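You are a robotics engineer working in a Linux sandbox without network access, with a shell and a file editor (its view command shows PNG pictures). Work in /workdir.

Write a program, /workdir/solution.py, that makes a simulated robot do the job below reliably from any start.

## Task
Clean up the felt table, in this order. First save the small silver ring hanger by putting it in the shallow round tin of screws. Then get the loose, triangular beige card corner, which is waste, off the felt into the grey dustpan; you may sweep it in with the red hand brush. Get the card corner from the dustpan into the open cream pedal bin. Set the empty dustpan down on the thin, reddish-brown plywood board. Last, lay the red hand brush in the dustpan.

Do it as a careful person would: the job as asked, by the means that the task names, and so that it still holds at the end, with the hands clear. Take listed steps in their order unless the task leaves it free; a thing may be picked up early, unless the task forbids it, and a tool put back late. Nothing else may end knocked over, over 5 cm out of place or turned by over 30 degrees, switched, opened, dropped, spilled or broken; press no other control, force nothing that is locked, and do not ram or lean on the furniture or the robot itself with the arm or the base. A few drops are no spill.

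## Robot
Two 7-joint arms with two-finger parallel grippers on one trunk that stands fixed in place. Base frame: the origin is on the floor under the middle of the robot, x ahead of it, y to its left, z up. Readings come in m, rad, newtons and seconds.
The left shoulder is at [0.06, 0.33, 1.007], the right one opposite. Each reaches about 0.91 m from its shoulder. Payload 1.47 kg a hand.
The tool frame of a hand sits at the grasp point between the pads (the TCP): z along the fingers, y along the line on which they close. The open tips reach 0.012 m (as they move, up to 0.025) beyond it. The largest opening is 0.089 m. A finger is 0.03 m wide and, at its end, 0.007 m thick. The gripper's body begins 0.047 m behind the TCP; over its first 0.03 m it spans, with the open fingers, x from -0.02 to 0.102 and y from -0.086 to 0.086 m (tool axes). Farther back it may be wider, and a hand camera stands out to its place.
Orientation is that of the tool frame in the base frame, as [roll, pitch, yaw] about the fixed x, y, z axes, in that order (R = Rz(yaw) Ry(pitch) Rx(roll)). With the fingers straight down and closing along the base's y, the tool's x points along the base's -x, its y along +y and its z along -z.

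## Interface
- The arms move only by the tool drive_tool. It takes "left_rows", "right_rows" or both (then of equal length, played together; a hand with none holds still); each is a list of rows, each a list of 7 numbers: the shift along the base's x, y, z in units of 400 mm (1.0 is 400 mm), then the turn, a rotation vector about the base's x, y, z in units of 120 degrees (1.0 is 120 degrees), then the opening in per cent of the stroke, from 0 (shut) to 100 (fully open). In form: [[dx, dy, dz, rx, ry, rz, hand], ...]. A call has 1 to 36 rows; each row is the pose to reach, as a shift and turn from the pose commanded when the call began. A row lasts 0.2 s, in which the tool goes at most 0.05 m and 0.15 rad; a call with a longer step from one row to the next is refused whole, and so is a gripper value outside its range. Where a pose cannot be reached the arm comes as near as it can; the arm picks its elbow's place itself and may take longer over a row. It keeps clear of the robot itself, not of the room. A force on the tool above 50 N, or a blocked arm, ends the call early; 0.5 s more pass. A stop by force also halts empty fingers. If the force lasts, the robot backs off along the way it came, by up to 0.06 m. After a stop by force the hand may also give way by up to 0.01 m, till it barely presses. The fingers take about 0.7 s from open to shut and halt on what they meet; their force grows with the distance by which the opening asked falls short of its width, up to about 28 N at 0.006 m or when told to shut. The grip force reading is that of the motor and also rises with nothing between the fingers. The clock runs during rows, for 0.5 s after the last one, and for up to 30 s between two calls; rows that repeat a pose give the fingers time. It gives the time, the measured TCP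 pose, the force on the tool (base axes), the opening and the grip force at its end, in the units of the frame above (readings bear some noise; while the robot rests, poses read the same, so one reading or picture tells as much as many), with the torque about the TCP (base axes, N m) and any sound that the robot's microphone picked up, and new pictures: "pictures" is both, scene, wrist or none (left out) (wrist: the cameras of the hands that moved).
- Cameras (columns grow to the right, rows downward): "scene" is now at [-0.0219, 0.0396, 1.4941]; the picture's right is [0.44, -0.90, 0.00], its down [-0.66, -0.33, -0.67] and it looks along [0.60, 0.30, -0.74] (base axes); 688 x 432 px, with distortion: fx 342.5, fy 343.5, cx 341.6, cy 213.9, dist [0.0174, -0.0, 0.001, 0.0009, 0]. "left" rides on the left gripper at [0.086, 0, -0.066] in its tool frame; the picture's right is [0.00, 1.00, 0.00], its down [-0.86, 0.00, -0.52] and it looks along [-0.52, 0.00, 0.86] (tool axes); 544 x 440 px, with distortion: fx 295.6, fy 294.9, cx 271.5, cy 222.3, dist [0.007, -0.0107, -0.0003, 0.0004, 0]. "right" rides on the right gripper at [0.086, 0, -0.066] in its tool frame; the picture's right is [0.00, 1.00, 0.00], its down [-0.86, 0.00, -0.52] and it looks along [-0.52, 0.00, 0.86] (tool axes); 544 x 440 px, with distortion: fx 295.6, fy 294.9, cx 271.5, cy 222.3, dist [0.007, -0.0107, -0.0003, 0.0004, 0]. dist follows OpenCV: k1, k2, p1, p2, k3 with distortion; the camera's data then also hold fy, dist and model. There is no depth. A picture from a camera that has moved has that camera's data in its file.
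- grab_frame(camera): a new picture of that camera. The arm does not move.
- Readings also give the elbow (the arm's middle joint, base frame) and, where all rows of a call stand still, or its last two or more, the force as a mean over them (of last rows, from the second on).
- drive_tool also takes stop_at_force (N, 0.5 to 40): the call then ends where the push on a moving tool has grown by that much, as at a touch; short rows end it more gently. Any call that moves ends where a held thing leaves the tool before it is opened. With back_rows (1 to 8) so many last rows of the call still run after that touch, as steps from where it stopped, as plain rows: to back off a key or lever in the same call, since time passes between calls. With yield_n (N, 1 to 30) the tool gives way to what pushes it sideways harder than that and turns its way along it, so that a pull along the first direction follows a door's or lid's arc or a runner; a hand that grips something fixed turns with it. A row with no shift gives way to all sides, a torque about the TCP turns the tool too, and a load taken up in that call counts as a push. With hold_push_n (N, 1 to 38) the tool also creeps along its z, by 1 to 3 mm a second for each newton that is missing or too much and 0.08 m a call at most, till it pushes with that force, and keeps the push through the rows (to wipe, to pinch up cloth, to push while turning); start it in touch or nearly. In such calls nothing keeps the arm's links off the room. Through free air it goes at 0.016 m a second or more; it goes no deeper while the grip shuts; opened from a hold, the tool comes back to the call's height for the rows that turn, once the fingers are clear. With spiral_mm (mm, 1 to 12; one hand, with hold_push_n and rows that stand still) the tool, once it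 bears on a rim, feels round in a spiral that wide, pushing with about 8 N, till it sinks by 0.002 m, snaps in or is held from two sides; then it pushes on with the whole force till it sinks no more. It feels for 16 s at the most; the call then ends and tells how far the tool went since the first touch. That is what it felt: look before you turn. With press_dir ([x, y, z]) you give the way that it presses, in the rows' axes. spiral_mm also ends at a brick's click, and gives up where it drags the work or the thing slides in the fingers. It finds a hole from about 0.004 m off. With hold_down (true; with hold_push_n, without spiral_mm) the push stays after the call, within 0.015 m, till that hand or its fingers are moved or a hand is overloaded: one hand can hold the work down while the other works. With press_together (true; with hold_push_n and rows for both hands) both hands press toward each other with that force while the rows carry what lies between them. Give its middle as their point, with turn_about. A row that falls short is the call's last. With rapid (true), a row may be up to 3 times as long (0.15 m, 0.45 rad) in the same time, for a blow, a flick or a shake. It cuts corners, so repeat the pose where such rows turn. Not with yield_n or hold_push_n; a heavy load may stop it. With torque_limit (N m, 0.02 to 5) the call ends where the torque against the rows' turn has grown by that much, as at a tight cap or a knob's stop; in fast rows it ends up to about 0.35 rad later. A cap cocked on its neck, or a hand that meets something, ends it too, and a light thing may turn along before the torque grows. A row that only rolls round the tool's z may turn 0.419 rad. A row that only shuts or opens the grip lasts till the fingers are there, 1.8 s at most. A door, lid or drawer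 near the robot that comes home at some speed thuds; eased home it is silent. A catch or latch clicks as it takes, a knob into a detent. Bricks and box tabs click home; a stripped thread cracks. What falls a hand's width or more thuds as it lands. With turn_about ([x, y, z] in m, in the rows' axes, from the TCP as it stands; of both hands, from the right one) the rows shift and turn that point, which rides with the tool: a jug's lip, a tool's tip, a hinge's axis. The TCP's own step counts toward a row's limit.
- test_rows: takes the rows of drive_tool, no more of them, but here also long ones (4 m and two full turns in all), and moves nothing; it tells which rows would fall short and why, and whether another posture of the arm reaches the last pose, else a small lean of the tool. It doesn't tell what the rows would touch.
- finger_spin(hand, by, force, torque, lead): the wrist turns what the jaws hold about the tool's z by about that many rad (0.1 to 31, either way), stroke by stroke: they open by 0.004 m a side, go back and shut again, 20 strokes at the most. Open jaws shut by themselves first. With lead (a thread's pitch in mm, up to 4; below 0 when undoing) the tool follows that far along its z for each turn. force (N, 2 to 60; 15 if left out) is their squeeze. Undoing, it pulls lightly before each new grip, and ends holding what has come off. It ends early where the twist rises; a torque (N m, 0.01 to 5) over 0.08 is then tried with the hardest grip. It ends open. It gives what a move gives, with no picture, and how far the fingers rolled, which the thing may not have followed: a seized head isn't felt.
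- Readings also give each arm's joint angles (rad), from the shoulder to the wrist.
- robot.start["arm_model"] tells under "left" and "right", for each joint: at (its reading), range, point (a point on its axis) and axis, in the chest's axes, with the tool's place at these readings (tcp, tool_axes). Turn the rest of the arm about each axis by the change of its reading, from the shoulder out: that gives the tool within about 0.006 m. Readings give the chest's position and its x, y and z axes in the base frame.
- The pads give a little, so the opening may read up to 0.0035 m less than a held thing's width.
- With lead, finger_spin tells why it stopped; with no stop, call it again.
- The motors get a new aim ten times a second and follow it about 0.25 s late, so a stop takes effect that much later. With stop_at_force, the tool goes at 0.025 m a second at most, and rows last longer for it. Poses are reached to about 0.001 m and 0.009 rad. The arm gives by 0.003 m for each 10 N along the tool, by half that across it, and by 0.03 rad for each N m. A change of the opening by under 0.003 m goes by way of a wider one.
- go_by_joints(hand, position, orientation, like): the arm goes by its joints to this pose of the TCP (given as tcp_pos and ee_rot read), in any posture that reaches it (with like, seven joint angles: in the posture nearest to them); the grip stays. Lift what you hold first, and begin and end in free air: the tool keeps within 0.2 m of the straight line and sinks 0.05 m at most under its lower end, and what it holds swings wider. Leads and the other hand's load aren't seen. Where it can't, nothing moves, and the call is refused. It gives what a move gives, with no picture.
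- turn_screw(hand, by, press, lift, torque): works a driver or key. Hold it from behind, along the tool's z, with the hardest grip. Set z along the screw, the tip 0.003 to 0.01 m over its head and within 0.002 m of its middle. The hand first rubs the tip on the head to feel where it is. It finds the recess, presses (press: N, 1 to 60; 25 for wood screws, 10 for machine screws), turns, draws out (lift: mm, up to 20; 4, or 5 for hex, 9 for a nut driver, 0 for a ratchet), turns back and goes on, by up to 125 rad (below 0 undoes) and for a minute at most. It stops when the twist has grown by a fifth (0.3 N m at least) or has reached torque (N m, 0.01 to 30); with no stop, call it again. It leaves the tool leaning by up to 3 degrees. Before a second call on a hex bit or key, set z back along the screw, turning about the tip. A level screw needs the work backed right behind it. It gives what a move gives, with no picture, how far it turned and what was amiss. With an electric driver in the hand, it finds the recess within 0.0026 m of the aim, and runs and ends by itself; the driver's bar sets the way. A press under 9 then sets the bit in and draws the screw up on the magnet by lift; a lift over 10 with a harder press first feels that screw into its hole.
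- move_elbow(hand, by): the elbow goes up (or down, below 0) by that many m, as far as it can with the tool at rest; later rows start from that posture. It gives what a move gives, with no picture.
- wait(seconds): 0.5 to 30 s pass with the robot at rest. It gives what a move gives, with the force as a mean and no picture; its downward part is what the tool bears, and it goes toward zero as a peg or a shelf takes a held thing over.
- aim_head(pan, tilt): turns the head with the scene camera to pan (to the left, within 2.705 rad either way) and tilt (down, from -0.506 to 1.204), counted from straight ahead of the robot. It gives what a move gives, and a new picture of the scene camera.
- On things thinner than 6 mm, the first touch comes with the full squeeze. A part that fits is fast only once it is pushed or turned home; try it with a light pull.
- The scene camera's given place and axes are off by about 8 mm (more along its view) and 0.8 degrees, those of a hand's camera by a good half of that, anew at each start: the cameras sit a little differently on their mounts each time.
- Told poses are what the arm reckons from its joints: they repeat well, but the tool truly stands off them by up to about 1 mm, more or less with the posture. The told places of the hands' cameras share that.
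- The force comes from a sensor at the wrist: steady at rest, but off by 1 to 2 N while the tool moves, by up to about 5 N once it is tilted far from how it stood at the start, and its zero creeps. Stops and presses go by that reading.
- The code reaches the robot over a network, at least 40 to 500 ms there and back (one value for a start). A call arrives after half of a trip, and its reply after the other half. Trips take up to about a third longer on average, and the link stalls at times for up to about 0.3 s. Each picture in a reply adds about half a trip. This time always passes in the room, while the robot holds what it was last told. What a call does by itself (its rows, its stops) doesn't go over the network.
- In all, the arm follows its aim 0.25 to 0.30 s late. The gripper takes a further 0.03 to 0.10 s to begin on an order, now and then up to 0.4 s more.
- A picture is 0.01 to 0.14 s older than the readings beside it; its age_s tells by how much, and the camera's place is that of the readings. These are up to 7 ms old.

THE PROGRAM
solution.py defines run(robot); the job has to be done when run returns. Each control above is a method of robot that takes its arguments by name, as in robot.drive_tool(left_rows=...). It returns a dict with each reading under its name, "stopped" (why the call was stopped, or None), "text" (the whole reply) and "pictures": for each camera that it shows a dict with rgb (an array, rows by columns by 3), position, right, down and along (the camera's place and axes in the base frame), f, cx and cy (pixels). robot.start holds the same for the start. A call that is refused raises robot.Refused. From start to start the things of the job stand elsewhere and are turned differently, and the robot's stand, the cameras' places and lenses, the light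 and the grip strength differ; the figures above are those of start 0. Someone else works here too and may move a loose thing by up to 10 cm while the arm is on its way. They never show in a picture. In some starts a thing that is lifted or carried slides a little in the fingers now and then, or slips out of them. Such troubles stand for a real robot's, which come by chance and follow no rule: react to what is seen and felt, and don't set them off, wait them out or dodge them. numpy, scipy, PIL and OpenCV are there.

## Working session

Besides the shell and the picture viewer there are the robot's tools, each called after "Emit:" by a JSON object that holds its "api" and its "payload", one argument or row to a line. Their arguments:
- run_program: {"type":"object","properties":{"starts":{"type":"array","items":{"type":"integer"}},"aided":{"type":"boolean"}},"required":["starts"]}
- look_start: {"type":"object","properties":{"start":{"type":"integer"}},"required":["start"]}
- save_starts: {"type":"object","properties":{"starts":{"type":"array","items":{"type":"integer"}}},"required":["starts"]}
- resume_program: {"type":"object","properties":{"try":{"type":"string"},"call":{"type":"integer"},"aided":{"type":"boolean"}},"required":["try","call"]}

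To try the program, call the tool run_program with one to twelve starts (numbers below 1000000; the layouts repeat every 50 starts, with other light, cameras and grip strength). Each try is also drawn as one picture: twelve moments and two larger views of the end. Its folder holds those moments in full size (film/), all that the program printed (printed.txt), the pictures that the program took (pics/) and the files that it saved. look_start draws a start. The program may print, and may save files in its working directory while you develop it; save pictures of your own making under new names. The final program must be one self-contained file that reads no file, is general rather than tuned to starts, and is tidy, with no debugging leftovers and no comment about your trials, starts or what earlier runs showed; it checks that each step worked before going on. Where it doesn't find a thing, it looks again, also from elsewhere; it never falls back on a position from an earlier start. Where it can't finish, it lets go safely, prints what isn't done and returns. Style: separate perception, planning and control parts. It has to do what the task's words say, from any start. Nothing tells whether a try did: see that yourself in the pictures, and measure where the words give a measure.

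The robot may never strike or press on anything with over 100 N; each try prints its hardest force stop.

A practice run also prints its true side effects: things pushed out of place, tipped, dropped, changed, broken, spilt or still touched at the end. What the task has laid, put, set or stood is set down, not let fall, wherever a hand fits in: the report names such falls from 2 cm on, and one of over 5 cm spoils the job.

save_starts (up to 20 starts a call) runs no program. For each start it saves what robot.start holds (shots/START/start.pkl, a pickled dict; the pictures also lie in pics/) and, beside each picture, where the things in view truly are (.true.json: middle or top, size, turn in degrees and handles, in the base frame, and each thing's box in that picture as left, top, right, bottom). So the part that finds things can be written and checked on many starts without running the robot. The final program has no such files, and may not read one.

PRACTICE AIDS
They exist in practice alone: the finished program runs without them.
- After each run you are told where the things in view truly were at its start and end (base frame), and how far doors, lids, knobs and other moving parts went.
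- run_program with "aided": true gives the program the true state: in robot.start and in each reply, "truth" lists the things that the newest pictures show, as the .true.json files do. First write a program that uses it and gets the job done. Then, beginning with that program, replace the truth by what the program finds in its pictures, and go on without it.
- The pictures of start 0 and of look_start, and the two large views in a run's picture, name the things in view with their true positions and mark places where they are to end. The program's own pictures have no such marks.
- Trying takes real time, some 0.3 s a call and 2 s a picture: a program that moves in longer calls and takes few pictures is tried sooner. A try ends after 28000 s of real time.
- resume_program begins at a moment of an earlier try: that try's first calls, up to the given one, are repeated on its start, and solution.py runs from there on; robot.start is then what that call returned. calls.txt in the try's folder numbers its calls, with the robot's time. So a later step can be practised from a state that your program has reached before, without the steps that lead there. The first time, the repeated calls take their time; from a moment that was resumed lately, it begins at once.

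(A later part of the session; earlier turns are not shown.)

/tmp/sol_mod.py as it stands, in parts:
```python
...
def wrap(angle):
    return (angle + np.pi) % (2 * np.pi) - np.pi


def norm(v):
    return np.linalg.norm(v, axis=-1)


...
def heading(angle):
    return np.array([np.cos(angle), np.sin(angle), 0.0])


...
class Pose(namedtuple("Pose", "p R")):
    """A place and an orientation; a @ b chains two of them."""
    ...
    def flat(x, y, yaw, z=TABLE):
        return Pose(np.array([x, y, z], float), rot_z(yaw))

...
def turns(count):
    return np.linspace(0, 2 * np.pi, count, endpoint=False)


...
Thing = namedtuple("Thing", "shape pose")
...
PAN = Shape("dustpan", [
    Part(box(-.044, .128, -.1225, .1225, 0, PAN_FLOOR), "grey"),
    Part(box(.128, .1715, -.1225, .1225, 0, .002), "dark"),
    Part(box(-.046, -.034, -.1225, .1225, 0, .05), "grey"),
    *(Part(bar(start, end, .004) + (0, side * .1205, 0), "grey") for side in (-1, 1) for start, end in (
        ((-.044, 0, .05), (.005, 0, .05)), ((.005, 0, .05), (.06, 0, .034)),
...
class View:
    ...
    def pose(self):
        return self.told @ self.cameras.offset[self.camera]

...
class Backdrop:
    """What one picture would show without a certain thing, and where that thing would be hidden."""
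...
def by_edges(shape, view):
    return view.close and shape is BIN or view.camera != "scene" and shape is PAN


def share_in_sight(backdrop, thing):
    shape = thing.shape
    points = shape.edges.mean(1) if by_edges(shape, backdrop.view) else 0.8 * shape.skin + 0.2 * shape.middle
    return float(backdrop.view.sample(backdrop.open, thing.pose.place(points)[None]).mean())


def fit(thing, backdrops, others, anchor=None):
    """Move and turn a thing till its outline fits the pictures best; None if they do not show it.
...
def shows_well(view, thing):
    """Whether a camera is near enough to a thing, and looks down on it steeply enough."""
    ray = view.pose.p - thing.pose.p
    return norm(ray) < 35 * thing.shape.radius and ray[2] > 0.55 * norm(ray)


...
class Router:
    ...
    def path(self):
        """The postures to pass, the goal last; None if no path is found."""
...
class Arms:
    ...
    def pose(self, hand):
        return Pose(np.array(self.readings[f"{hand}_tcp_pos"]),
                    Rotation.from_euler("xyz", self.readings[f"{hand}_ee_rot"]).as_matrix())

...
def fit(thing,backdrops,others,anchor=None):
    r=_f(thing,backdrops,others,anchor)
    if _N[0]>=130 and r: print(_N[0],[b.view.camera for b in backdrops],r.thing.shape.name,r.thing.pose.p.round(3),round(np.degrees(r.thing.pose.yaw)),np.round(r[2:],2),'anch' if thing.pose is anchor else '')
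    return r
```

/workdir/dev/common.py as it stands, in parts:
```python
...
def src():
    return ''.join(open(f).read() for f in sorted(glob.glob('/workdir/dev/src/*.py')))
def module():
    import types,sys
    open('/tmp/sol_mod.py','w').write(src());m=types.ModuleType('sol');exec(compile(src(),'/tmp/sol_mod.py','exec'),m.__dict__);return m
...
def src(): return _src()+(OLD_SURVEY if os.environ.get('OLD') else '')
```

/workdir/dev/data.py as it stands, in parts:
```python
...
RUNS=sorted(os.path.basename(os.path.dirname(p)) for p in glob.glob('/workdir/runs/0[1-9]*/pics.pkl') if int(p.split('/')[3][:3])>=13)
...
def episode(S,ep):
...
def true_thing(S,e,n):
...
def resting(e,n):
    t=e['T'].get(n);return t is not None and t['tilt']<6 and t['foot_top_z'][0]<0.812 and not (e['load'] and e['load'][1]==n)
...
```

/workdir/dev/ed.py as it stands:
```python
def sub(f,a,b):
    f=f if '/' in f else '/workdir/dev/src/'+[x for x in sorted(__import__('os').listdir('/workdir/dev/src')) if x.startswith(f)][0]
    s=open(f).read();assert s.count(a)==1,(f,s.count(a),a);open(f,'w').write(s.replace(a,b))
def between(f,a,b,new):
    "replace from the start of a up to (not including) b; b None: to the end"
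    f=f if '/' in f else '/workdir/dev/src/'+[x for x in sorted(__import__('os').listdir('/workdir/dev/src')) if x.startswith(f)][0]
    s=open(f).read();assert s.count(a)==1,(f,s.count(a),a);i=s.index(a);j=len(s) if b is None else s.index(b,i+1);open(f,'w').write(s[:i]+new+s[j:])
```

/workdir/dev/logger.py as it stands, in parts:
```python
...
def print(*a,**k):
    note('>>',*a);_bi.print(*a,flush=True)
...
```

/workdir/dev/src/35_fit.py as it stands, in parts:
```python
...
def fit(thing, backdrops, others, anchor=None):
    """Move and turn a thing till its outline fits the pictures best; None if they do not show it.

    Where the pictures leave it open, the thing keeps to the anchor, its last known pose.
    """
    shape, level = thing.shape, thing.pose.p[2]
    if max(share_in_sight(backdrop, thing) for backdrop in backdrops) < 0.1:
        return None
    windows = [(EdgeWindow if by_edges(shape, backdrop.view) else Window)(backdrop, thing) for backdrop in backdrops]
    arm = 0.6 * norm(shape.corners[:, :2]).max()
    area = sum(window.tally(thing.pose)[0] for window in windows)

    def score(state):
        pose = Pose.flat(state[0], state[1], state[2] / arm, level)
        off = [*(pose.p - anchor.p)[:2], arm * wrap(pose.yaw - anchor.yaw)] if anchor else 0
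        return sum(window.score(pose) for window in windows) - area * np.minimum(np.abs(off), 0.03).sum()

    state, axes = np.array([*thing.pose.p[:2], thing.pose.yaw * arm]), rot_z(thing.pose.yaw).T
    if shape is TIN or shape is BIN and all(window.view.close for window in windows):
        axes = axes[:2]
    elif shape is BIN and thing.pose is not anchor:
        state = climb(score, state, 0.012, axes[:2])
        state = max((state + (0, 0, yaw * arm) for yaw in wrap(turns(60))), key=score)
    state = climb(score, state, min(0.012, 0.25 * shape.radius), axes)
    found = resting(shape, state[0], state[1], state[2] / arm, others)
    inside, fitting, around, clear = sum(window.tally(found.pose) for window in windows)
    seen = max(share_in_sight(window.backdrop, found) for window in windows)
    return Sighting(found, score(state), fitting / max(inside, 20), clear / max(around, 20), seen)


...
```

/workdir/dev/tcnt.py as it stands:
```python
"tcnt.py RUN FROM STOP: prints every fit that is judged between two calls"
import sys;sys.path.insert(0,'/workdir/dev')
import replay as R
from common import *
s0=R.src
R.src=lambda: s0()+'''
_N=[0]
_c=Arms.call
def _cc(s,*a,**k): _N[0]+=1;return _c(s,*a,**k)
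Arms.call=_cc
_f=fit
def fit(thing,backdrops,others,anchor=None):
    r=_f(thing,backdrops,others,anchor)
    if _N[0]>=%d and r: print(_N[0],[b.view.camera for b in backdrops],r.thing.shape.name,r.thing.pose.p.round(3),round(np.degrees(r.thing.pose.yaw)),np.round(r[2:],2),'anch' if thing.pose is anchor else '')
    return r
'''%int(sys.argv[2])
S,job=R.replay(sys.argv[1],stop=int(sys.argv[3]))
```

```bash
cd /workdir; cat dev/src/60_control.py
```

```text
# ======================================================================================
# Control
# ======================================================================================

LIGHT_SQUEEZE = 0.0025


class Mishap(Trouble):
    """Something went otherwise than planned; the step can be tried again."""


class NoWay(Mishap):
    """An arm cannot be brought into a posture."""


class Knock(Mishap):
    """An arm has met something on its way."""


class NoHold(Mishap):
    """A thing could not be taken; something may be in the way."""


class OutOfReach(Mishap):
    """The load has to be set down and taken anew."""


class Arms:
    """Gives the robot its orders, and keeps its readings, the working hand and what that holds."""

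    def __init__(self, robot):
        self.robot, self.readings = robot, dict(robot.start)
        self.opening = {hand: self.width(hand) for hand in HANDS}
        self.hand, self.load = None, None

    def call(self, control, **arguments):
        reply = getattr(self.robot, control)(**arguments)
        self.readings.update(reply)
        return reply

    def joints(self, hand):
        return np.array(self.readings[f"{hand}_joint angles"])

    def pose(self, hand):
        return Pose(np.array(self.readings[f"{hand}_tcp_pos"]),
                    Rotation.from_euler("xyz", self.readings[f"{hand}_ee_rot"]).as_matrix())

    def width(self, hand):
        return self.readings[f"{hand}_gripper_width"]

    def balls(self):
        """Centres and radii of balls round both arms as they stand."""
        arms = [arm_balls(hand, self.joints(hand), hand_balls(self.width(hand))) for hand in HANDS]
        return np.vstack([arm[0] for arm in arms]), np.concatenate([arm[1] for arm in arms])

    def carried(self):
        return [Thing(self.load.shape, self.pose(self.hand) @ self.load.pose)] if self.load else []

    def play(self, hand, rows, **options):
        """Play rows of (shift, turn, opening); True if nothing stopped them."""
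        scaled = [[*(shift / 0.4), *(spin / np.radians(120)), min(100.0, 100 * opening / FULL_OPENING)]
                  for shift, spin, opening in rows]
        return not self.call("drive_tool", **{f"{hand}_rows": scaled}, pictures="none", **options)["stopped"]

    def drive(self, hand, corners, step=0.022, **options):
        """Take the tool along straight lines through some poses; True if nothing stopped it."""
        poses = polyline([self.pose(hand), *corners], step, 0.09)[1:]
        for first in range(0, len(poses), 36):
            start = self.pose(hand)
            rows = [(pose.p - start.p, start.turn_to(pose), self.opening[hand]) for pose in poses[first:first + 36]]
            if not self.play(hand, rows, **options):
                return False
        return True

    def set_opening(self, hand, opening, steps=1):
        openings = np.linspace(self.width(hand), opening, steps + 1)[1:]
        self.opening[hand] = opening
        self.play(hand, [(np.zeros(3), np.zeros(3), max(value, 0.0)) for value in openings])

    def grips(self):
        """Whether the working hand holds anything; a slack grip is tightened to make sure."""
        if self.opening[self.hand] > 0 and self.readings[f"{self.hand}_gripper_force"] < 4:
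            self.set_opening(self.hand, 0.0, steps=2)
        return self.width(self.hand) > 0.0012

    def go(self, hand, joints):
        """Move by the joints; False if the robot finds no way there."""
        pose = tool_pose(hand, joints)
        try:
            reply = self.call("go_by_joints", hand=hand, position=pose.p.tolist(), like=joints.tolist(),
                              orientation=Rotation.from_matrix(pose.R).as_euler("xyz").tolist())
        except self.robot.Refused:
            return False
        if reply["stopped"] and "left the tool" not in reply["stopped"]:
            raise Knock("the arm has met something")
        return True

    def match_elbow(self, hand, joints):
        """Bring the elbow to the height that it has in a posture."""
        rise = link_frames(hand, joints)[2][0][2] - link_frames(hand, self.joints(hand))[2][0][2]
        if abs(rise) > 0.005:
            self.call("move_elbow", hand=hand, by=float(rise))


class Mover:
    """Takes the arms from one posture to another, round everything that is in the way."""

    JOINT_STEP = 0.5

    def __init__(self, arms, eyes):
        self.arms, self.eyes = arms, eyes
        self.shunned, self.barred, self.rng = [], [], np.random.default_rng(0)
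        self.trails = {hand: [] for hand in HANDS}

    def planner(self):
        joints = {hand: self.arms.joints(hand) for hand in HANDS}
        return Planner(self.eyes.obstacles(), self.eyes.walls, self.eyes.front, joints, self.shunned, self.barred)

    def room(self, hand):
        load = self.arms.load if hand == self.arms.hand else None
        return self.planner().room(hand, self.arms.width(hand) + (0.02 if load else 0), load)

    def travel(self, hand, goal):
        margin = TRAVEL_MARGIN
        for _ in range(8):
            trail = self.trails[hand] + [self.arms.joints(hand)]
            path = Router(self.room(hand), trail, goal, margin, self.barred, self.rng).path()
            if path is None:
                margin /= 2
                if margin < 0.005:
                    break
                continue
            stray = self.pass_through(hand, path)
            if stray is None:
                return
            self.barred.append((hand, stray))
            if np.allclose(stray, goal):
                raise NoWay("the arm does not take a posture")
        self.barred.append((hand, goal))
        raise NoWay("no free way for the arm")

    def pass_through(self, hand, path):
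        """Follow a path in short steps; gives the first posture that the arm did not take, if any."""
        for a, b in zip([self.arms.joints(hand), *path], path):
            for step in np.linspace(a, b, int(abs(b - a).max() / self.JOINT_STEP) + 2)[1:]:
                if not self.step_to(hand, step):
                    return step
                self.check_load()
                meant, taken = arm_balls(hand, np.array([step, self.arms.joints(hand)]), PALM_BALLS)[0]
                if norm(meant - taken).max() > 0.025 and not np.allclose(step, path[-1]):
                    return step
        return None

    def step_to(self, hand, joints):
        """One move by the joints; after a knock the arm goes back, and does not try that posture again."""
        before = self.arms.joints(hand)
        self.trails[hand].append(before)
        try:
            return self.arms.go(hand, joints)
        except Knock:
            self.barred.append((hand, joints))
            self.arms.go(hand, before)
            raise

    def use(self, hand):
        """Make a hand the working one, with the other arm out of its way."""
        if hand != self.arms.hand:
            self.rest(other_hand(hand))
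            self.arms.hand = hand

    def rest(self, hand, places=DRAWN_IN):
        self.travel(hand, self.planner().rest(hand, places))

    def check_load(self):
        if self.arms.load and not self.arms.grips():
            (shape, pose), self.arms.load = self.arms.carried()[0], None
            self.eyes.expect(shape, pose)
            raise Mishap(f"the {shape.name} slipped out of the fingers")

    def view_from_above(self, point, distance):
        """A hand camera's picture of a point; None if no hand gets there."""
        first = self.arms.hand or "left"
        hands = [first] if self.arms.load else [first, other_hand(first)]
        found = self.planner().vantage(point, distance, hands, self.arms.load)
        if not found:
            return None
        hand, joints = found
        with suppress(NoWay):
            self.use(hand)
            if not self.arms.load:
                self.arms.set_opening(hand, FULL_OPENING)
            self.travel(hand, joints)
            return self.eyes.from_hand(hand)
        return None


class Handler(Mover):
    """Takes things and sets them down, looking again at every stage."""

    def line_is_free(self, room, line, taking):
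        """Whether the arm, as it stands, can take the tool along a line."""
        corners = [self.arms.pose(room.hand), *line]
        clearance = room.along(self.arms.joints(room.hand)[None], polyline(corners, 0.03))[0][0]
        return clearance > -2 * GRAZE and room.tool_fits(polyline(corners, 0.015)[::-1], taking, 2 * GRAZE)

    def approach(self, visit, load, opening, aim, taking):
        """Go to just short of the inner end of a line, and shift the line twice to where the aim tells."""
        hand, line = self.arms.hand, visit.line
        self.travel(hand, visit.entry)
        if not self.line_is_free(self.planner().room(hand, opening, load), line, taking):
            self.arms.match_elbow(hand, visit.entry)
        try:
            for hovering in (False, True):
                line = moved_line(line, aim())
                room = self.planner().room(hand, opening, load)
                if not self.line_is_free(room, line[-1:] if hovering else line[1:], taking):
                    raise Mishap("the way down is not free")
                if not hovering and not self.arms.drive(hand, hover_line(line, not taking)[1:], stop_at_force=8):
                    self.check_load()
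                    raise NoHold("the hand met something")
        except Mishap:
            self.leave(line)
            raise
        return line

    def leave(self, line):
        """Back out along a line from wherever the tool stands on it."""
        here = self.arms.pose(self.arms.hand)
        way = hover_line(line, bool(self.arms.load))[::-1]
        self.arms.drive(self.arms.hand, [pose for pose in way[:-1] if pose.p[2] > here.p[2] + 0.002] + way[-1:])
        self.check_load()

    def close_in(self, end, force):
        """Go the last short way, and stop at a touch; a touch well short of the end has to be felt twice."""
        hand = self.arms.hand
        for _ in range(2):
            self.arms.drive(hand, [self.arms.pose(hand).toward(end, 0.2), end], stop_at_force=force)
            if norm(self.arms.pose(hand).p - end.p) < 0.015:
                return

    def sighted(self, name):
        """A thing as the working hand's camera sees it now."""
        if not self.eyes.check(self.arms.hand, name):
            raise Mishap(f"the {name} is not where it was")
        return self.eyes.things[name]

    def take(self, plan):
        """Pick up a thing as planned."""
        hand, shape, grasp, load = plan.hand, plan.shape, plan.grasp, plan.grasp.load

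        def aim():
            thing = self.sighted(shape.name)
            if thing.shape is not shape:
                raise Mishap(f"the {shape.name} lies on another side")
            return thing.pose @ grasp.pose

        self.shunned.append((hand, plan.pick.line[-1]))
        self.use(hand)
        self.arms.set_opening(hand, grasp.opening)
        line = self.approach(plan.pick, load, grasp.opening, aim, True)
        self.close_in(line[-1], 4)
        if norm(self.arms.pose(hand).p - line[-1].p) < 0.004:
            shut = grasp.width - LIGHT_SQUEEZE if shape is HANGER else 0.0
            self.arms.set_opening(hand, shut, steps=2 + int(60 * grasp.opening))
            if self.arms.grips() and 0.3 * grasp.width < self.arms.width(hand) < grasp.width + 0.016:
                self.arms.load = load
                self.leave(line)
                self.shunned.pop()
                return
            self.arms.set_opening(hand, grasp.opening)
        self.leave(line)
        raise NoHold(f"the fingers did not get hold of the {shape.name}")

    def put(self, goals, touch, target=None):
        """Take the load to the best of some goals and let go of it; they go along with a named target."""
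        hand, load = self.arms.hand, self.arms.load
        found = self.planner().best_goal(self.room(hand), goals, self.arms.joints(hand)[None], np.zeros(1))
        if not found:
            raise OutOfReach(f"the {load.shape.name} cannot be brought to its place like this")
        visit = found[3]
        end = visit.line[-1]
        on_target = target and self.eyes.things[target].pose.inverse() @ end
        self.shunned.append((hand, end))
        line = self.approach(visit, load, self.arms.width(hand) + 0.02,
                             lambda: self.sighted(target).pose @ on_target if target else end, False)
        self.shunned.pop()
        self.close_in(line[-1].raised(-0.006 if touch else 0), touch or 3)
        if self.arms.grips():
            self.let_go()
        self.leave(line)

    def put_straight_down(self):
        """Lower the load till it touches whatever is beneath, and let go of it."""
        start = self.arms.pose(self.arms.hand)
        self.close_in(start.raised(TABLE - start.p[2]), 4)
        self.let_go()
        self.arms.drive(self.arms.hand, [start])

    def let_go(self):
        (shape, pose), width = self.arms.carried()[0], self.arms.width(self.arms.hand)
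        self.arms.load = None
        self.arms.set_opening(self.arms.hand, width + np.clip(width, 0.015, 0.02), steps=3)
        self.eyes.expect(shape, pose)


def moved_line(line, end):
    """A line shifted and turned to a new end; a large change is a mishap."""
    if norm(end.p - line[-1].p) > 0.035 or norm(line[-1].turn_to(end)) > 0.6:
        raise Mishap("something has moved")
    return [Pose(pose.p + end.p - line[-1].p, end.R) for pose in line]
```

```bash
cd /workdir; cat dev/src/70_job.py
```

```text
# ======================================================================================
# The job
# ======================================================================================

# touch: the force at which the thing counts as set down; 0 where it is let go in a vessel.
Step = namedtuple("Step", "name target goals touch words")
STEPS = [
    Step("hanger", "tin", goals_in_tin, 0, "put the hanger in the screw tin"),
    Step("card", "dustpan", card_goals_in_pan, 3, "get the card corner into the dustpan"),
    Step("card", "bin", goals_in_bin, 0, "get the card corner from the dustpan into the bin"),
    Step("dustpan", "board", goals_on_board, 6, "set the dustpan down on the board"),
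    Step("brush", "dustpan", brush_goals_in_pan, 6, "lay the brush in the dustpan"),
]
VESSEL = {step.name: step.target for step in STEPS if not step.touch}


def lies_on(thing, base):
    """Whether the card or the brush lies in the dustpan, or the dustpan's body on the board."""
    if thing.shape is PAN:
        foot = thing.pose.place(box(*PAN_BODY.T.ravel(), 0, 0))
        return all(covers(base, -BOARD_HALF - 0.015, BOARD_HALF + 0.015, point) for point in foot)
    if thing.shape.name == "card":
        return covers(base, PAN_BODY[0] + 0.015, PAN_BODY[1] - 0.015, middle_of(thing))
    head = thing.pose.place(thing.shape.parts[-1].points)
    return (covers(base, (-0.03, -0.09), (0.125, 0.09), middle_of(thing))
            and all(covers(base, PAN_BODY[0] - 0.015, PAN_BODY[1] + 0.015, point) for point in head))


class Job:
    """Always works on the first step whose result does not stand."""

    MISHAPS = 18
    LOOKS = 14
    RELAY_ABOVE = 4.0
    HAND_ROOM = 0.1

    def __init__(self, robot):
        self.arms = Arms(robot)
        self.eyes = Eyes(self.arms)
        self.handler = Handler(self.arms, self.eyes)
        self.taken_from, self.mishaps = {}, 0
        self.stowed, self.set_down = set(), set()

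    def survey(self):
        """Find the things with the head; the arm that hides the bin's lid is then swung aside for it."""
        eyes = self.eyes
        views = eyes.start_views()
        for angle in (-0.45, 0.2, 0.85):
            views.append(eyes.from_head(0.6 * heading(angle) + TABLE * UP))
        eyes.find_all(views)
        place = eyes.whereabouts("bin")[0]
        with suppress(Mishap):
            self.handler.use("left" if place[1] > 0 else "right")
            self.handler.rest(self.arms.hand, SWUNG_ACROSS)
        eyes.find_all(views + [eyes.from_head(place + BIN_HEIGHT * UP)])
        if "bin" not in eyes.things:
            raise Trouble("the bin is not in sight")
        eyes.lid_seen = True

    def may_be_stowed(self, name):
        if name not in VESSEL or name not in self.taken_from:
            return False
        middle, reach = self.eyes.whereabouts(name)
        return norm(self.eyes.things[VESSEL[name]].pose.p - middle) < reach

    def views_of(self, name):
        """Ever new pictures of where a thing may be, the likeliest places first."""
        eyes, cells = self.eyes, self.eyes.CELLS.points(TABLE)
        middle, reach = eyes.whereabouts(name)
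        radius = STANCES[name][0].radius
        if self.arms.hand:
            yield eyes.from_hand(self.arms.hand)
        yield eyes.from_head(middle)
        if self.arms.load and self.arms.load.shape.radius > 0.1:
            self.park()
        if self.may_be_stowed(name):
            vessel = eyes.things[VESSEL[name]]
            yield self.handler.view_from_above(vessel.pose.p + 0.02 * UP, 0.2 + vessel.shape.highs[0, 2])
        unseen = eyes.table_cells() & (norm(cells - middle) < reach - radius)
        for _ in range(2 if name in self.set_down and self.may_be_stowed(name) else self.LOOKS):
            if not unseen.any():
                return
            blind = unseen & eyes.blind_spots()
            likely = cells[blind if blind.any() else unseen]
            nearest = likely[norm(likely - middle).argmin()]
            spot = likely[norm(likely - nearest) < 0.14].mean(0)
            unseen &= norm(cells - nearest) > 0.06
            view = self.handler.view_from_above(spot, np.clip(12 * radius, 0.26, 0.48))
            if view:
                yield view
                unseen &= ~eyes.shows(view, 25 * radius, eyes.others(name))

    def search(self, name):
        """Look for a thing about its last place; True if it is seen there or in its vessel."""
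        views = []
        for view in filter(None, self.views_of(name)):
            views = views[-1:] + [view]
            self.eyes.review([view], but=name)
            if name in VESSEL and name not in self.taken_from:
                self.locate("dustpan")
            inside = self.may_be_stowed(name) and self.eyes.sees_inside(VESSEL[name], view)
            if not (inside and name in self.set_down) and self.eyes.find(name, views):
                return True
            if inside:
                self.stow(name)
                return True
        return False

    def stow(self, name):
        self.stowed.add(name)
        del self.eyes.things[name]

    def locate(self, name):
        """Make sure where a thing is. One let go in its vessel and not seen outside counts as inside."""
        if name in self.stowed or self.eyes.knows(name) or name in self.eyes.things and self.search(name):
            return
        if name in self.set_down and self.may_be_stowed(name):
            self.stow(name)
            return
        if self.make_room(name, 0.06) and self.search(name):
            return
        self.eyes.doubted[name] = self.eyes.ANYWHERE
        if not self.search(name):
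            raise Trouble(f"the {name} is not to be found")

    def stands(self, step):
        """Whether the result of a step stands, as far as is known."""
        things, name = self.eyes.things, step.name
        if name in self.stowed or not step.touch or not {name, step.target} <= things.keys():
            return name in self.stowed
        return name in self.set_down | {"card"} and lies_on(things[name], things[step.target])

    def next_step(self):
        for step in STEPS:
            if not self.arms.load:
                self.locate(step.name)
            if not self.arms.load and step.name not in self.stowed:
                self.locate(step.target)
            if not self.stands(step):
                return step
        return None

    def bare_felt(self):
        return self.eyes.bare & self.eyes.table_cells(self.HAND_ROOM)

    def spots_for(self, near, shape):
        return goals_on_felt(shape, self.eyes.CELLS, self.bare_felt(), near)

    def look_round(self, point):
        """See from well above whether anything near a point has moved."""
        view = self.handler.view_from_above(point, 0.45)
        if view:
            self.eyes.review([view])

    def make_room(self, name, gap):
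        """Move the dustpan aside if it is within a gap of a small thing on the felt; True if that is done."""
        thing, pan = self.eyes.things.get(name), self.eyes.things.get("dustpan")
        if self.arms.load or not (name in VESSEL and thing and pan) or thing.pose.p[2] > TABLE:
            return False
        if gap_to(pan.pose, middle_of(thing)) > gap:
            return False
        cells = self.eyes.CELLS
        vacated = PAN.distance(pan.pose.local(cells.points(TABLE + 0.03))) < 0.04
        spots = goals_clear_of(pan.pose, middle_of(thing), cells, self.bare_felt() | vacated)
        plan = self.handler.planner().transfer(pan, lambda shape: spots)
        if plan:
            self.take(plan)
            self.handler.put([plan.goal], 3)
            self.locate("dustpan")
        return bool(plan)

    def take(self, plan):
        name = plan.shape.name
        if name in VESSEL:
            self.set_down.discard(name)
        self.handler.take(plan)
        self.set_down.discard(name)
        self.taken_from[name] = self.eyes.things[name]

    def park(self):
        """Set the load down where it was taken or, if that is a tight place, rather on bare felt."""
        held = self.arms.carried()[0]
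        before = self.taken_from[held.shape.name]
        roomy = self.eyes.table_cells(1.5 * self.HAND_ROOM)[self.eyes.CELLS.index(middle_of(before))]
        goals = [Goal(before.pose, -1.0 if roomy else 2.0)] * (before.shape is held.shape)
        self.handler.put(by_cost(goals + self.spots_for(middle_of(held), held.shape)), 3)

    def fetch(self, step):
        """Pick up the thing of a step; where no one grasp will do, first move it to a better place."""
        thing, planner = self.eyes.things[step.name], self.handler.planner()
        goals = partial(step.goals, self.eyes.things[step.target])
        spots = partial(self.spots_for, middle_of(thing))
        plan = planner.transfer(thing, goals)
        cost = plan.cost if plan else 3 * self.RELAY_ABOVE
        relay = cost > self.RELAY_ABOVE and step.target != "bin" and planner.relay(thing, goals, spots, cost)
        if not (relay or plan) and self.make_room(step.name, 0.08):
            return
        try:
            if not (relay or plan):
                raise NoHold(f"no hand can take the {step.name} to the {step.target}")
            self.take(relay or plan)
        except NoHold:
            self.look_round(middle_of(thing))
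            raise
        if relay:
            self.handler.put([relay.goal], 3)

    def work_on(self, step):
        """Bring a step one move nearer to its end."""
        load = self.arms.load
        if not load:
            if not self.make_room(step.name, 0.035):
                self.fetch(step)
        elif load.shape.name != step.name:
            self.park()
        elif not self.eyes.knows(step.target):
            self.locate(step.target)
        else:
            try:
                self.handler.put(step.goals(self.eyes.things[step.target], load.shape), step.touch, step.target)
                self.set_down.add(step.name)
            except OutOfReach:
                self.park()
                raise

    def stand_back(self):
        """Draw the working arm in, and take a last look."""
        with suppress(Mishap):
            self.handler.rest(self.arms.hand)
        self.eyes.review([self.eyes.from_head(self.eyes.things["board"].pose.p)])

    def recover(self, mishap):
        """Count a mishap; after a knock, see whether the bin still stands where it did."""
        self.mishaps += self.MISHAPS / 3 if isinstance(mishap, Knock) else 1
        if self.mishaps >= self.MISHAPS:
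            raise Trouble(f"{mishap}, and too much has gone wrong")
        print(f"Trying again: {mishap}.")
        if isinstance(mishap, Knock):
            self.eyes.review([self.eyes.from_head(middle_of(self.eyes.things["bin"]))])

    def do(self):
        self.survey()
        checked = False
        for _ in range(4 * self.MISHAPS):
            try:
                step = self.next_step()
                if step:
                    checked = False
                    self.work_on(step)
                elif checked:
                    return
                else:
                    self.stand_back()
                    checked = True
            except Mishap as mishap:
                self.recover(mishap)
        raise Trouble("the results do not last")

    def give_up(self):
        """Set down whatever is held, and tell what is left to do."""
        for set_down in (self.park, self.park, self.handler.put_straight_down):
            with suppress(Exception):
                if self.arms.load:
                    set_down()
        for step in STEPS:
            if not self.stands(step):
                print(f"Not done: {step.words}.")


def run(robot):
    job = Job(robot)
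    try:
        job.do()
        print("The table is cleaned up.")
    except Exception as trouble:  # Whatever it is, nothing may be left hanging in the fingers.
        print(f"Stopping: {trouble}.")
        job.give_up()
```

```bash
cd /workdir; OMP_NUM_THREADS=1 timeout 500 python dev/tcnt.py 037_start214 125 175 2>&1 | grep -i dustpan | cut -c1-160 | head -40; cat dev/replay.py; grep -n "dustpan" runs/037_start214/log.txt | tail -20 | cut -c1-200
```

```text
138 ['left'] dustpan [0.773 0.507 0.804] 74 [0.95 1.   0.58] anch
140 ['scene'] dustpan [0.776 0.518 0.804] 74 [0.84 0.97 0.6 ] anch
"replay.py RUN: feeds the logged replies of a run to the present source, as long as the kinds of calls agree"
import sys,os;sys.path.insert(0,'/workdir/dev')
from common import *; from logs import entries
class Diverged(BaseException): pass
def replies(run):
    out=[];pics=[e['file'] for e in entries(run)]
    with open(f'/workdir/runs/{run}/replies.pkl','rb') as f:
        for _ in range(5000):
            try: out.append(pickle.load(f))
            except EOFError: break
    for c,a,r in out:
        for p in ((r or {}).get('pictures') or {}).values(): p['file']=pics.pop(0)
    return out
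class Robot:
    class Refused(Exception): pass
    def __init__(s,run,stop=10**9): s.R=replies(run);s.k=0;s.stop=stop;s.start=s.full(s.R[0][2])
    def full(s,r):
        for p in (r.get('pictures') or {}).values(): p['rgb']=cv2.imread(p['file'])[...,::-1].copy()
        return r
    def __getattr__(s,name):
        def f(**a):
            s.k+=1
            if s.k>=min(len(s.R),s.stop) or s.R[s.k][0]!=name: raise Diverged(s.k,name)
            if s.R[s.k][2] is None: raise s.Refused('as logged')
            return s.full(s.R[s.k][2])
        return f
def replay(run,stop=10**9,log=False):
    "the module and the job as they stand when call number `stop` is asked for"
    import types
    text=src()+(open('/workdir/dev/logger.py').read() if log else '');open('/tmp/sol_mod.py','w').write(text);S=types.ModuleType('sol');exec(compile(text,'/tmp/sol_mod.py','exec'),S.__dict__)
    os.makedirs('/tmp/rp',exist_ok=True);os.chdir('/tmp/rp');robot=Robot(run,stop);job=S.Job(robot)
    try: job.do()
    except Diverged as e: print('stopped at',e.args)
    except S.Trouble as e: print('TROUBLE',e)
    return S,job
if __name__=='__main__': replay(sys.argv[1],log=True)
345:  find dustpan NO
352:  find dustpan NO
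362:  find dustpan NO
367:  find dustpan NO
373:  find dustpan NO
374:===== look dustpan None
379:  find dustpan NO
382:  find dustpan NO
388:  find dustpan NO
393:  find dustpan NO
399:  find dustpan NO
411:  find dustpan NO
421:  find dustpan NO
434:  find dustpan NO
456:  find dustpan NO
462:  find dustpan NO
469:  find dustpan NO
478:  find dustpan NO
494:  find dustpan NO
500:  find dustpan 4/-0
```

```bash
cd /workdir; sed -n 315,350p runs/037_start214/log.txt | cut -c1-220; OMP_NUM_THREADS=1 timeout 500 python dev/tcnt.py 037_start214 136 190 2>&1 | cut -c1-160 | head -40
```

```text
205  318.2 go_by l p[0.539 0.266 1.129] w0.0555 g0 F[ 0.3 -0.7  0.6] 
206  319.6 go_by l p[0.408 0.242 1.089] w0.0555 g0 F[ 0.  -0.2  0.3] 
207  320.8 go_by l p[0.352 0.366 1.171] w0.0555 g0 F[ 0.2 -0.1  0. ] 
208  322.1 go_by l p[0.235 0.425 1.25 ] w0.0555 g0 F[ 0.  -0.5 -0.1] 
209  323.2 aim_h 
  find dustpan NO
  DOUBT {'dustpan'}
===== look dustpan None
210    0.0 grab_ left
  find dustpan NO
211  325.0 aim_h 
  find dustpan NO
  vantage [0.781 0.519 0.8  ] 0.48 left 0.1s
212  326.7 drive l p[0.236 0.425 1.25 ] w0.0885 g0 F[ 0.4 -0.3  0.2] 
  route 2 0.03 [0.07 0.05] 0.3s
213  329.1 go_by l p[0.348 0.454 1.266] w0.0885 g0 F[ 0.  -0.4  0.1] 
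214  330.4 go_by l p[0.475 0.418 1.283] w0.0885 g0 F[-0.1 -0.5  0.4] 
215  332.5 go_by l p[0.583 0.32  1.298] w0.0885 g0 F[ 0.8 -0.4  0.4] 
216  334.6 go_by l p[0.628 0.38  1.268] w0.0885 g0 F[ 0.5 -0.2  0.6] 
217  335.9 go_by l p[0.667 0.44  1.226] w0.0885 g0 F[ 0.1 -0.4  0.8] 
218  337.2 go_by l p[0.698 0.492 1.178] w0.0885 g0 F[ 0.5 -0.1  0.6] 
219    0.0 grab_ left
  find dustpan NO
  vantage [0.795 0.563 0.8  ] 0.48 left 0.1s
220  338.7 drive l p[0.698 0.492 1.178] w0.0885 g0 F[0.4 0.  0.3] 
  route 2 0.03 [0.049 0.047] 0.1s
221  340.0 go_by l p[0.722 0.512 1.15 ] w0.0885 g0 F[ 0.4 -0.1  0.4] 
222  342.0 go_by l p[0.718 0.531 1.145] w0.0885 g0 F[ 0.6 -0.4  0.5] 
223  343.2 go_by l p[0.719 0.523 1.178] w0.0885 g0 F[ 0.3 -0.5  0.5] 
224    0.0 grab_ left
  find dustpan NO
  vantage [0.827 0.549 0.8  ] 0.48 left 0.1s
225  344.9 drive l p[0.719 0.523 1.177] w0.0885 g0 F[ 0.1 -0.3  0.1] 
226  346.1 go_by l p[0.71  0.505 1.169] w0.0885 g0 F[0.5 0.  0.5] 
227  347.4 go_by l p[0.698 0.491 1.162] w0.0885 g0 F[0.3 0.1 0.8] 
228  348.8 go_by l p[0.685 0.479 1.154] w0.0885 g0 F[ 0.2 -0.6  0.4] 
Trying again: the way down is not free.
Trying again: the way down is not free.
138 ['left'] dustpan [0.773 0.507 0.804] 74 [0.95 1.   0.58] anch
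139 ['left'] brush [0.812 0.875 0.8  ] -138 [0.86 0.58 0.24] 
139 ['left'] brush [0.752 0.812 0.8  ] 46 [0.81 0.53 0.24] 
139 ['left'] brush [0.798 0.817 0.8  ] -163 [0.9  0.81 0.24] 
139 ['left'] brush [0.675 0.907 0.8  ] -68 [0.9  0.61 0.12] 
140 ['scene'] bin [0.337 0.727 0.8  ] -173 [0.95 0.17 0.76] anch
140 ['scene'] dustpan [0.776 0.518 0.804] 74 [0.84 0.97 0.6 ] anch
140 ['scene'] tin [0.447 0.096 0.8  ] 0 [0.88 1.   1.  ] anch
140 ['left', 'scene'] brush [0.812 0.875 0.8  ] -138 [0.86 0.58 0.24] 
140 ['left', 'scene'] brush [0.752 0.812 0.8  ] 46 [0.81 0.53 0.24] 
140 ['left', 'scene'] brush [0.798 0.817 0.8  ] -163 [0.9  0.81 0.24] 
140 ['left', 'scene'] brush [0.675 0.907 0.8  ] -68 [0.9  0.61 0.12] 
145 ['left'] tin [0.441 0.096 0.8  ] 0 [0.98 1.   1.  ] anch
149 ['left'] tin [0.442 0.096 0.8  ] 0 [0.98 1.   1.  ] anch
153 ['left'] tin [0.442 0.096 0.8  ] 0 [0.98 1.   1.  ] anch
156 ['left'] tin [0.442 0.096 0.8  ] 0 [0.98 1.   1.  ] anch
164 ['left', 'left'] brush [0.712 0.791 0.8  ] -143 [0.9  0.37 0.2 ] 
164 ['left', 'left'] brush [0.834 0.842 0.8  ] 15 [0.81 0.16 0.2 ] 
164 ['left', 'left'] brush [0.698 0.79  0.8  ] -150 [0.9  0.42 0.16] 
167 ['left', 'left'] brush [0.71  0.791 0.8  ] -144 [0.87 0.43 0.25] 
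167 ['left', 'left'] brush [0.661 0.771 0.8  ] -150 [0.97 0.35 0.12] 
167 ['left', 'left'] brush [0.825 0.867 0.8  ] 30 [0.88 0.25 0.16] 
172 ['left', 'left'] brush [0.823 0.846 0.8  ] -156 [0.66 0.87 1.  ] 
172 ['left', 'left'] brush [0.713 0.793 0.8  ] 26 [0.6  0.76 0.88] 
186 ['left'] brush [0.819 0.842 0.8  ] -156 [0.8  0.68 0.53] anch
186 ['left'] brush [0.825 1.057 0.8  ] -2 [0.73 0.   0.61] 
186 ['left'] brush [0.744 0.874 0.8  ] -147 [0.86 0.56 0.16] 
188 ['left'] brush [0.794 0.831 0.8  ] -155 [0.88 0.74 0.84] 
188 ['left'] brush [0.819 0.843 0.8  ] -155 [0.88 0.68 1.  ] anch
188 ['left'] brush [0.718 0.724 0.8  ] -154 [1.   0.37 0.16] 
188 ['left'] brush [0.709 0.733 0.8  ] -160 [1.   0.52 0.16] 
188 ['left'] brush [0.667 0.83  0.8  ] -146 [0.99 0.39 0.2 ] 
188 ['left'] brush [0.826 1.073 0.8  ] 0 [0.82 0.   0.64] 
188 ['left'] brush [0.691 0.782 0.8  ] -152 [1.   0.45 0.16] 
188 ['left'] brush [0.691 0.786 0.8  ] -159 [0.99 0.54 0.18] 
stopped at (190, 'drive_tool')
```

```bash
cd /workdir; cat > /tmp/e1.py <<'E'
import sys;sys.path.insert(0,'/workdir/dev')
from ed import *
sub('35','''        state = max((state + (0, 0, yaw * arm) for yaw in wrap(turns(60))), key=score)
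''','''        state = max((state + (0, 0, yaw * arm) for yaw in wrap(turns(60))), key=score)
    if any(isinstance(window, EdgeWindow) for window in windows):
        state = max((state + step @ axes[:2] for step in product((0, -0.008, 0.008, -0.016, 0.016, -0.024, 0.024), repeat=2)), key=score)
''')
E
python /tmp/e1.py; OMP_NUM_THREADS=1 timeout 500 python dev/tcnt.py 037_start214 190 241 2>&1 | grep -v brush| cut -c1-160 | head -40
```

```text
Trying again: the way down is not free.
stopped at (75, 'aim_head')
```

```bash
cd /workdir; OMP_NUM_THREADS=1 timeout 500 python dev/tcnt.py 037_start214 60 241 2>&1 | grep -v brush| cut -c1-160 | head -20; grep -n "^ 7[0-9] \|^7[0-9] " -A1 runs/037_start214/log.txt | cut -c1-150 | head -30; cat dev/logger.py | head -80; cat dev/tedge.py | head -60
```

```text
67 ['left'] bin [0.337 0.725 0.8  ] -173 [0.91 1.   0.74] anch
69 ['left'] bin [0.336 0.725 0.8  ] -173 [0.98 1.   0.32] anch
Trying again: the way down is not free.
74 ['left'] bin [0.335 0.734 0.8  ] -173 [0.37 1.   0.26] anch
stopped at (75, 'aim_head')
112: 70  125.0 drive l p[0.328 0.749 1.251] w0.0408 g26 F[ 0.8 -0.7  0.2]  [card (0.332, 0.767, 1.24, 47.0, 25) rel[-0.001 -0.018  0.011]]
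113->> Trying again: the way down is not free.
--
115: 71  126.8 go_by l p[0.329 0.749 1.25 ] w0.0408 g26 F[ 0.4 -0.4  0.3]  [card (0.338, 0.767, 1.242, 27.0, 25) rel[-0.001 -0.018  0.012]]
116: 72  128.2 go_by l p[0.328 0.749 1.25 ] w0.0408 g26 F[ 0.6 -0.6  0.2]  [card (0.343, 0.764, 1.244, 5.0, 25) rel[-0.001 -0.018  0.012]]
117: 73  129.6 go_by l p[0.328 0.75  1.25 ] w0.0408 g26 F[ 0.5 -0.8  0.5]  [card (0.346, 0.76, 1.246, -17.0, 25) rel[-0.002 -0.018  0.011]]
118: 74    0.0 grab_ left
119-  find bin 4/-1
120: 75  130.8 drive l p[0.328 0.755 1.25 ] w0.0408 g26 F[ 0.2 -0.2  0.6]  [card (0.346, 0.765, 1.246, -17.0, 25) rel[-0.001 -0.018  0.012]]
121->> Trying again: the way down is not free.
--
123: 76  132.6 go_by l p[0.328 0.756 1.249] w0.0408 g26 F[ 0.2 -0.4  0.3]  [card (0.341, 0.771, 1.242, 12.0, 25) rel[-0.001 -0.018  0.012]]
124: 77  134.0 go_by l p[0.329 0.756 1.248] w0.0408 g26 F[ 0.7 -0.7  0.4]  [card (0.334, 0.774, 1.238, 39.0, 25) rel[-0.002 -0.018  0.011]]
125: 78  135.5 go_by l p[0.328 0.756 1.247] w0.0408 g26 F[ 0.3 -0.5  0.3]  [card (0.327, 0.773, 1.234, 64.0, 25) rel[-0.001 -0.018  0.011]]
126: 79  136.8 go_by l p[0.328 0.756 1.247] w0.0408 g27 F[ 0.1 -0.6  0.4]  [card (0.32, 0.768, 1.231, 88.0, 25) rel[-0.001 -0.018  0.011]]
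127- 80  138.2 go_by l p[0.328 0.756 1.248] w0.0408 g27 F[ 0.4 -0.5  0.2]  [card (0.317, 0.762, 1.23, 111.0, 25) rel[-0.    -0.018  0.011]]

import pickle as _pk, builtins as _bi, time as _time
NAMES={'picture hanger':'hanger','screw tin':'tin','card corner':'card','dustpan':'dustpan','pedal bin':'bin','plywood backing board':'board','hand brush':'brush'}
np.set_printoptions(precision=3,suppress=True,linewidth=220)
_call=Arms.call;LAST={};PICS=[];CTX={};_LOG=[]
def note(*a):
    if not _LOG: _LOG.append(open('log.txt','w'))
    _bi.print(*a,file=_LOG[0],flush=True)
def print(*a,**k):
    note('>>',*a);_bi.print(*a,flush=True)
def dump(control,a,r):
    r=r and {k:({c:{x:y for x,y in p.items() if x!='rgb'} for c,p in (v or {}).items()} if k=='pictures' else v) for k,v in r.items()}
    with open('replies.pkl','ab') as f: _pk.dump((control,a,r),f)
def keep(arms,r):
    for c,p in (r.get('pictures') or {}).items():
        H=arms;load=H.load
        PICS.append(dict(camera=c,position=np.array(p['position']),along=np.array(p['along']),n=CTX.get('n',0),stage=CTX.get('stage'),truth=r.get('truth'),
            readings={k:v for k,v in arms.readings.items() if k.startswith(('left_','right_'))},
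            load=(H.hand,load.shape.name,load.pose.p,load.pose.R) if load else None))
        _pk.dump(PICS,open('pics.pkl','wb'))
def call(self,control,**a):
    if not PICS: keep(self,self.robot.start);dump('start',{},self.robot.start)
    CTX['n']=CTX.get('n',0)+1
    try: r=_call(self,control,**a)
    except self.robot.Refused as e: note('REFUSED',control,e,a.get('like'));dump(control,a,None);raise
    keep(self,r);dump(control,a,r)
    h=a.get('hand') or ('left' if 'left_rows' in a else 'right' if 'right_rows' in a else None);o='%3d %6.1f %s '%(CTX['n'],r.get('time',0),control[:5])
    if h: o+='%s p%s w%.4f g%.0f F%s '%(h[0],self.pose(h).p,self.width(h),r[h+'_gripper_force'],np.array(r[h+'_wrist_force']))
    if 'camera' in a: o+=a['camera']
    if 'like' in a and abs(self.joints(h)-a['like']).max()>.15: o+='dq%s '%(self.joints(h)-a['like']).round(2)
    if r.get('stopped'): o+='STOP '+r['stopped'][:110]
    snd=[l for l in r.get('text','').split('\n') if 'heard' in l.lower() or 'thud' in l.lower()]
    if snd: o+=' SOUND %s'%snd
    for t in r.get('truth') or []:
        n=NAMES.get(t['name'])
        if n:
            v=(*t['centre'],t['yaw'],t['tilt'])
            if n in LAST and (norm(np.array(v[:3])-LAST[n][:3])>0.002 or abs(v[3]-LAST[n][3])>1.5 or abs(v[4]-LAST[n][4])>1.5):
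                o+=' [%s %s'%(n,v)
                if h: o+=' rel%s'%self.pose(h).local(v[:3])
                o+=']';LAST[n]=v
            LAST.setdefault(n,v)
    note(o);return r
Arms.call=call

def _wrap(cls,fn,pre=None,post=None):
    f=getattr(cls,fn)
    def g(s,*a,**k):
        if pre: pre(s,*a,**k)
        t=_time.time();r=f(s,*a,**k)
        if post: post(s,r,_time.time()-t,*a,**k)
        return r
    setattr(cls,fn,g)
def _stage(*a): CTX['stage']=a if len(a)>1 else a[0];note('=====',*a)
def _err(th):
    n=th.shape.name
    if n not in LAST: return '%s(%.3f %.3f %.0f)'%(n,*th.pose.p[:2],np.degrees(th.pose.yaw))
    v=LAST[n];sym={'board':180,'tin':1e-6}.get(n,360);k=STANCES[n].index(th.shape)
    return '%s%s %.0f/%.0f'%(n,'*'*k,1000*norm(th.pose.p[:2]-v[:2]),(np.degrees(th.pose.yaw)-v[3]-(135 if n=='card' else 0)+sym/2)%sym-sym/2)
def _plan(p): return p and '%s c%.1f g%.1f x%.2f lean %.0f roll %.0f'%(p.hand,p.cost,p.goal.cost,p.grasp.pose.p[0],np.degrees(np.arccos(-p.grasp.pose.R[2,2])),np.degrees(np.arcsin(p.grasp.pose.R[2,1])))
CTX['stage']='survey'
_wrap(Job,'survey',None,lambda s,r,t:note('survey',[_err(x) for x in s.eyes.things.values()],s.eyes.walls,s.eyes.front))
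_wrap(Job,'search',lambda s,n:_stage('look',n,None))
_wrap(Job,'stand_back',lambda s:_stage('end',None,None))
_wrap(Job,'stow',lambda s,n:note('stowed',n))
_wrap(Handler,'take',lambda s,p:_stage('take',p.shape.name,None))
_wrap(Handler,'put',lambda s,g,t,target=None:_stage('put',s.arms.load.shape.name,target))
_wrap(Planner,'transfer',None,lambda s,r,t,*a:note('  transfer',_plan(r),'%.1fs'%t))
_wrap(Planner,'relay',None,lambda s,r,t,*a:print('relay',a[0].shape.name,'direct %.1f'%a[3],_plan(r),'%.0fs'%t))
_wrap(Planner,'vantage',None,lambda s,r,t,*a:note('  vantage',a[0],a[1],r and r[0],'%.1fs'%t))
_wrap(Router,'path',None,lambda s,r,t:(r is None or len(r)>1) and note('  route',r and len(r),s.margin,s.end_clearance,'%.1fs'%t))
_wrap(Eyes,'find',None,lambda s,r,t,n,v:note('  find',_err(s.things[n]) if r else n+' NO'))
_wrap(Eyes,'review',lambda s,*a,**k:CTX.update(d=set(s.doubted)),lambda s,r,t,*a,**k:set(s.doubted)-CTX['d'] and note('  DOUBT',set(s.doubted)-CTX['d']))
_hit=hanger_in_tin;_cib=card_in_bin
def hanger_in_tin(v,t): r=_hit(v,t);note('  in tin %.2f'%r);return r
def card_in_bin(v,t): r=_cib(v,t);note('  in bin %.0f'%(r*1e6));return r
from data import *
S=module();n=sys.argv[1];rng=np.random.default_rng(0);R=[];F=[]
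for ep in RUNS[:4]+RUNS[-10:]:
    for e in episode(S,ep):
        v=e['view']
        if not v.close or not resting(e,n) or e['stage']=='survey': continue
        t=true_thing(S,e,n);others={k:true_thing(S,e,k) for k in S.STANCES if k!=n and resting(e,k)};B=S.Backdrop(v,t.shape,t.pose.p[2],others)
        if S.share_in_sight(B,t)<.2 or not S.shows_well(v,t): continue
        p=S.Pose.flat(*(t.pose.p[:2]+.006*S.heading(rng.random()*7)[:2]),t.pose.yaw+.02,t.pose.p[2]);s=S.fit(S.Thing(t.shape,p),[B],others,p)
        d=t.pose.local(s.thing.pose.p)*1000;R.append((*d[:2],np.degrees(S.wrap(s.thing.pose.yaw-t.pose.yaw)),s.fill,s.seen))
        if (abs(d[:2]).max()>6 or s.fill<.7) and len(sys.argv)>2: print(e['tag'],e['stage'][:2],np.round(R[-1],2))
        for a in S.turns(4):
            p=t.pose@S.Pose.flat(*(.05*S.heading(a))[:2],0,0);s=S.fit(S.Thing(t.shape,p),[B],others,p)
            if s and np.linalg.norm(s.thing.pose.p-t.pose.p)>.015: F.append(s.fill)
print(len(R),np.percentile(R,[0,10,50,90,100],axis=0).round(2));print('false fill',len(F),np.percentile(F,[10,50,90,97,100]).round(2))
```

```bash
cd /workdir; cat > /tmp/e1.py <<'E'
import sys;sys.path.insert(0,'/workdir/dev')
from ed import *
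sub('35','''    if any(isinstance(window, EdgeWindow) for window in windows):
        state = max((state + step @ axes[:2] for step in product((0, -0.008, 0.008, -0.016, 0.016, -0.024, 0.024), repeat=2)), key=score)
''','''    elif shape is PAN and any(by_edges(shape, window.view) for window in windows):
        state = max((state + step @ axes[:2] for step in product(np.linspace(-0.024, 0.024, 7), repeat=2)), key=score)
''')
E
python /tmp/e1.py; OMP_NUM_THREADS=1 timeout 500 python dev/tcnt.py 037_start214 190 241 2>&1 | grep -v brush| cut -c1-160 | head -20; cat dev/data.py | head -40
```

```text
Trying again: the way down is not free.
Trying again: the way down is not free.
Trying again: the fingers did not get hold of the dustpan.
stopped at (130, 'drive_tool')
import sys,time; sys.path.insert(0,'/workdir/dev')
from common import *; from logs import entries
RUNS=sorted(os.path.basename(os.path.dirname(p)) for p in glob.glob('/workdir/runs/0[1-9]*/pics.pkl') if int(p.split('/')[3][:3])>=13)
def raw(ep):
    "list of dict(camera,pic,readings,T,stage,load,tag)"
    if isinstance(ep,int):
        d,T=load(ep);T={NAMES.get(k,k):t for k,t in T.items()}
        return [dict(camera=c,pic=d['pictures'][c],readings=d,T=T,stage='survey',load=None,tag='%d %s'%(ep,c[0])) for c in ('scene','left','right')]
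    out=[];known={}
    for e in entries(ep):
        known={**known,**e['T']}
        out.append(dict(camera=e['camera'],pic=loadpic(e['file']),readings=e['readings'],T=known,seen=set(e['T']),stage=e['stage'],load=e['load'],n=e['n'],tag=ep[1:3]+'/'+ep[9:]+' '+os.path.basename(e['file'])[:5]))
    first={}
    for e in out[::-1]: first.update({k:e['T'][k] for k in e['seen']})
    for e in out: e['T']={**first,**e['T']}
    return out
def episode(S,ep):
    es=raw(ep);M=S.Cameras();f='/workdir/dev/cal/%s.npy'%ep
    for e in es:
        th=[true_thing(S,e,n) for n in S.STANCES if resting(e,n)] if e['stage']!='survey' else [];carried=[]
        if e['load']:
            h,n,p,R=e['load'];r=e['readings'];tool=S.Pose(np.array(r[h+'_tcp_pos']),S.Rotation.from_euler('xyz',r[h+'_ee_rot']).as_matrix());carried=[S.Thing(S.STANCES[n][0],tool@S.Pose(p,R))]
        e['view']=S.View(e['camera'],e['pic'],M,balls_of(S,e['readings']),th,carried)
    if os.path.exists(f): M.errors=np.load(f);M.offset=M.offsets(M.errors)
    else:
        for e in es[:6]: M.add(e['view'])
        np.save(f,M.errors)
    return es
def true_thing(S,e,n):
    t=e['T'].get(n)
    if t is None: return None
    if n=='bin':
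        l=e['T'].get('pedal bin lid')
        yaw=np.radians(t['yaw'])
    else: yaw=np.radians(t['yaw']+(135 if n=='card' else 0))
    z=t['foot_top_z'][0];z=0.8 if z<0.8015 else z
    return S.Thing(S.STANCES[n][0],S.Pose.flat(*t['centre'][:2],yaw,z))
def resting(e,n):
    t=e['T'].get(n);return t is not None and t['tilt']<6 and t['foot_top_z'][0]<0.812 and not (e['load'] and e['load'][1]==n)
if __name__=='__main__':
```

```bash
cd /workdir; cat > dev/tedge2.py <<'E'
from data import *
S=module();n='dustpan';rng=np.random.default_rng(0);R={}
import types
old=types.ModuleType('old');exec(compile(src().replace('elif shape is PAN and any','elif False and any'),'old','exec'),old.__dict__)
for ep in ['037_start214']+RUNS[-26::2]:
    for e in episode(S,ep):
        v=e['view']
        if v.camera=='scene' or not resting(e,n) or e['stage']=='survey': continue
        t=true_thing(S,e,n);others={k:true_thing(S,e,k) for k in S.STANCES if k!=n and resting(e,k)};B=S.Backdrop(v,t.shape,t.pose.p[2],others)
        if S.share_in_sight(B,t)<.23 or not S.shows_well(v,t): continue
        for off in (.004,.02):
            p=S.Pose.flat(*(t.pose.p[:2]+off*S.heading(rng.random()*7)[:2]),t.pose.yaw+.02,t.pose.p[2])
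            for name,M in (('old',old),('new',S)):
                t0=time.time();s=M.fit(M.Thing(M.PAN,p),[B],others,p)
                if s: R.setdefault((off,name),[]).append((1000*np.linalg.norm((s.thing.pose.p-t.pose.p)[:2]),s.fill,time.time()-t0))
for k,r in R.items():
    r=np.array(r);print(k,len(r),'err',np.percentile(r[:,0],[50,90,97,100]).round(1),'>10mm:',(r[:,0]>10).sum(),'and accepted',((r[:,0]>10)&(r[:,1]>.7)).sum(),'rejected',(r[:,1]<.7).sum(),'t',r[:,2].mean().round(3))
E
cd dev; OMP_NUM_THREADS=1 timeout 550 python tedge2.py 2>&1 | tail
```

```text
(0.004, 'old') 214 err [ 3.6  6.8 17.9 20.4] >10mm: 9 and accepted 7 rejected 3 t 0.05
(0.004, 'new') 214 err [ 3.4  6.5 17.4 21.8] >10mm: 8 and accepted 8 rejected 3 t 0.079
(0.02, 'old') 214 err [ 3.9 20.1 37.7 46. ] >10mm: 43 and accepted 16 rejected 29 t 0.053
(0.02, 'new') 214 err [ 3.6  7.1 20.1 40.4] >10mm: 12 and accepted 8 rejected 7 t 0.079
```

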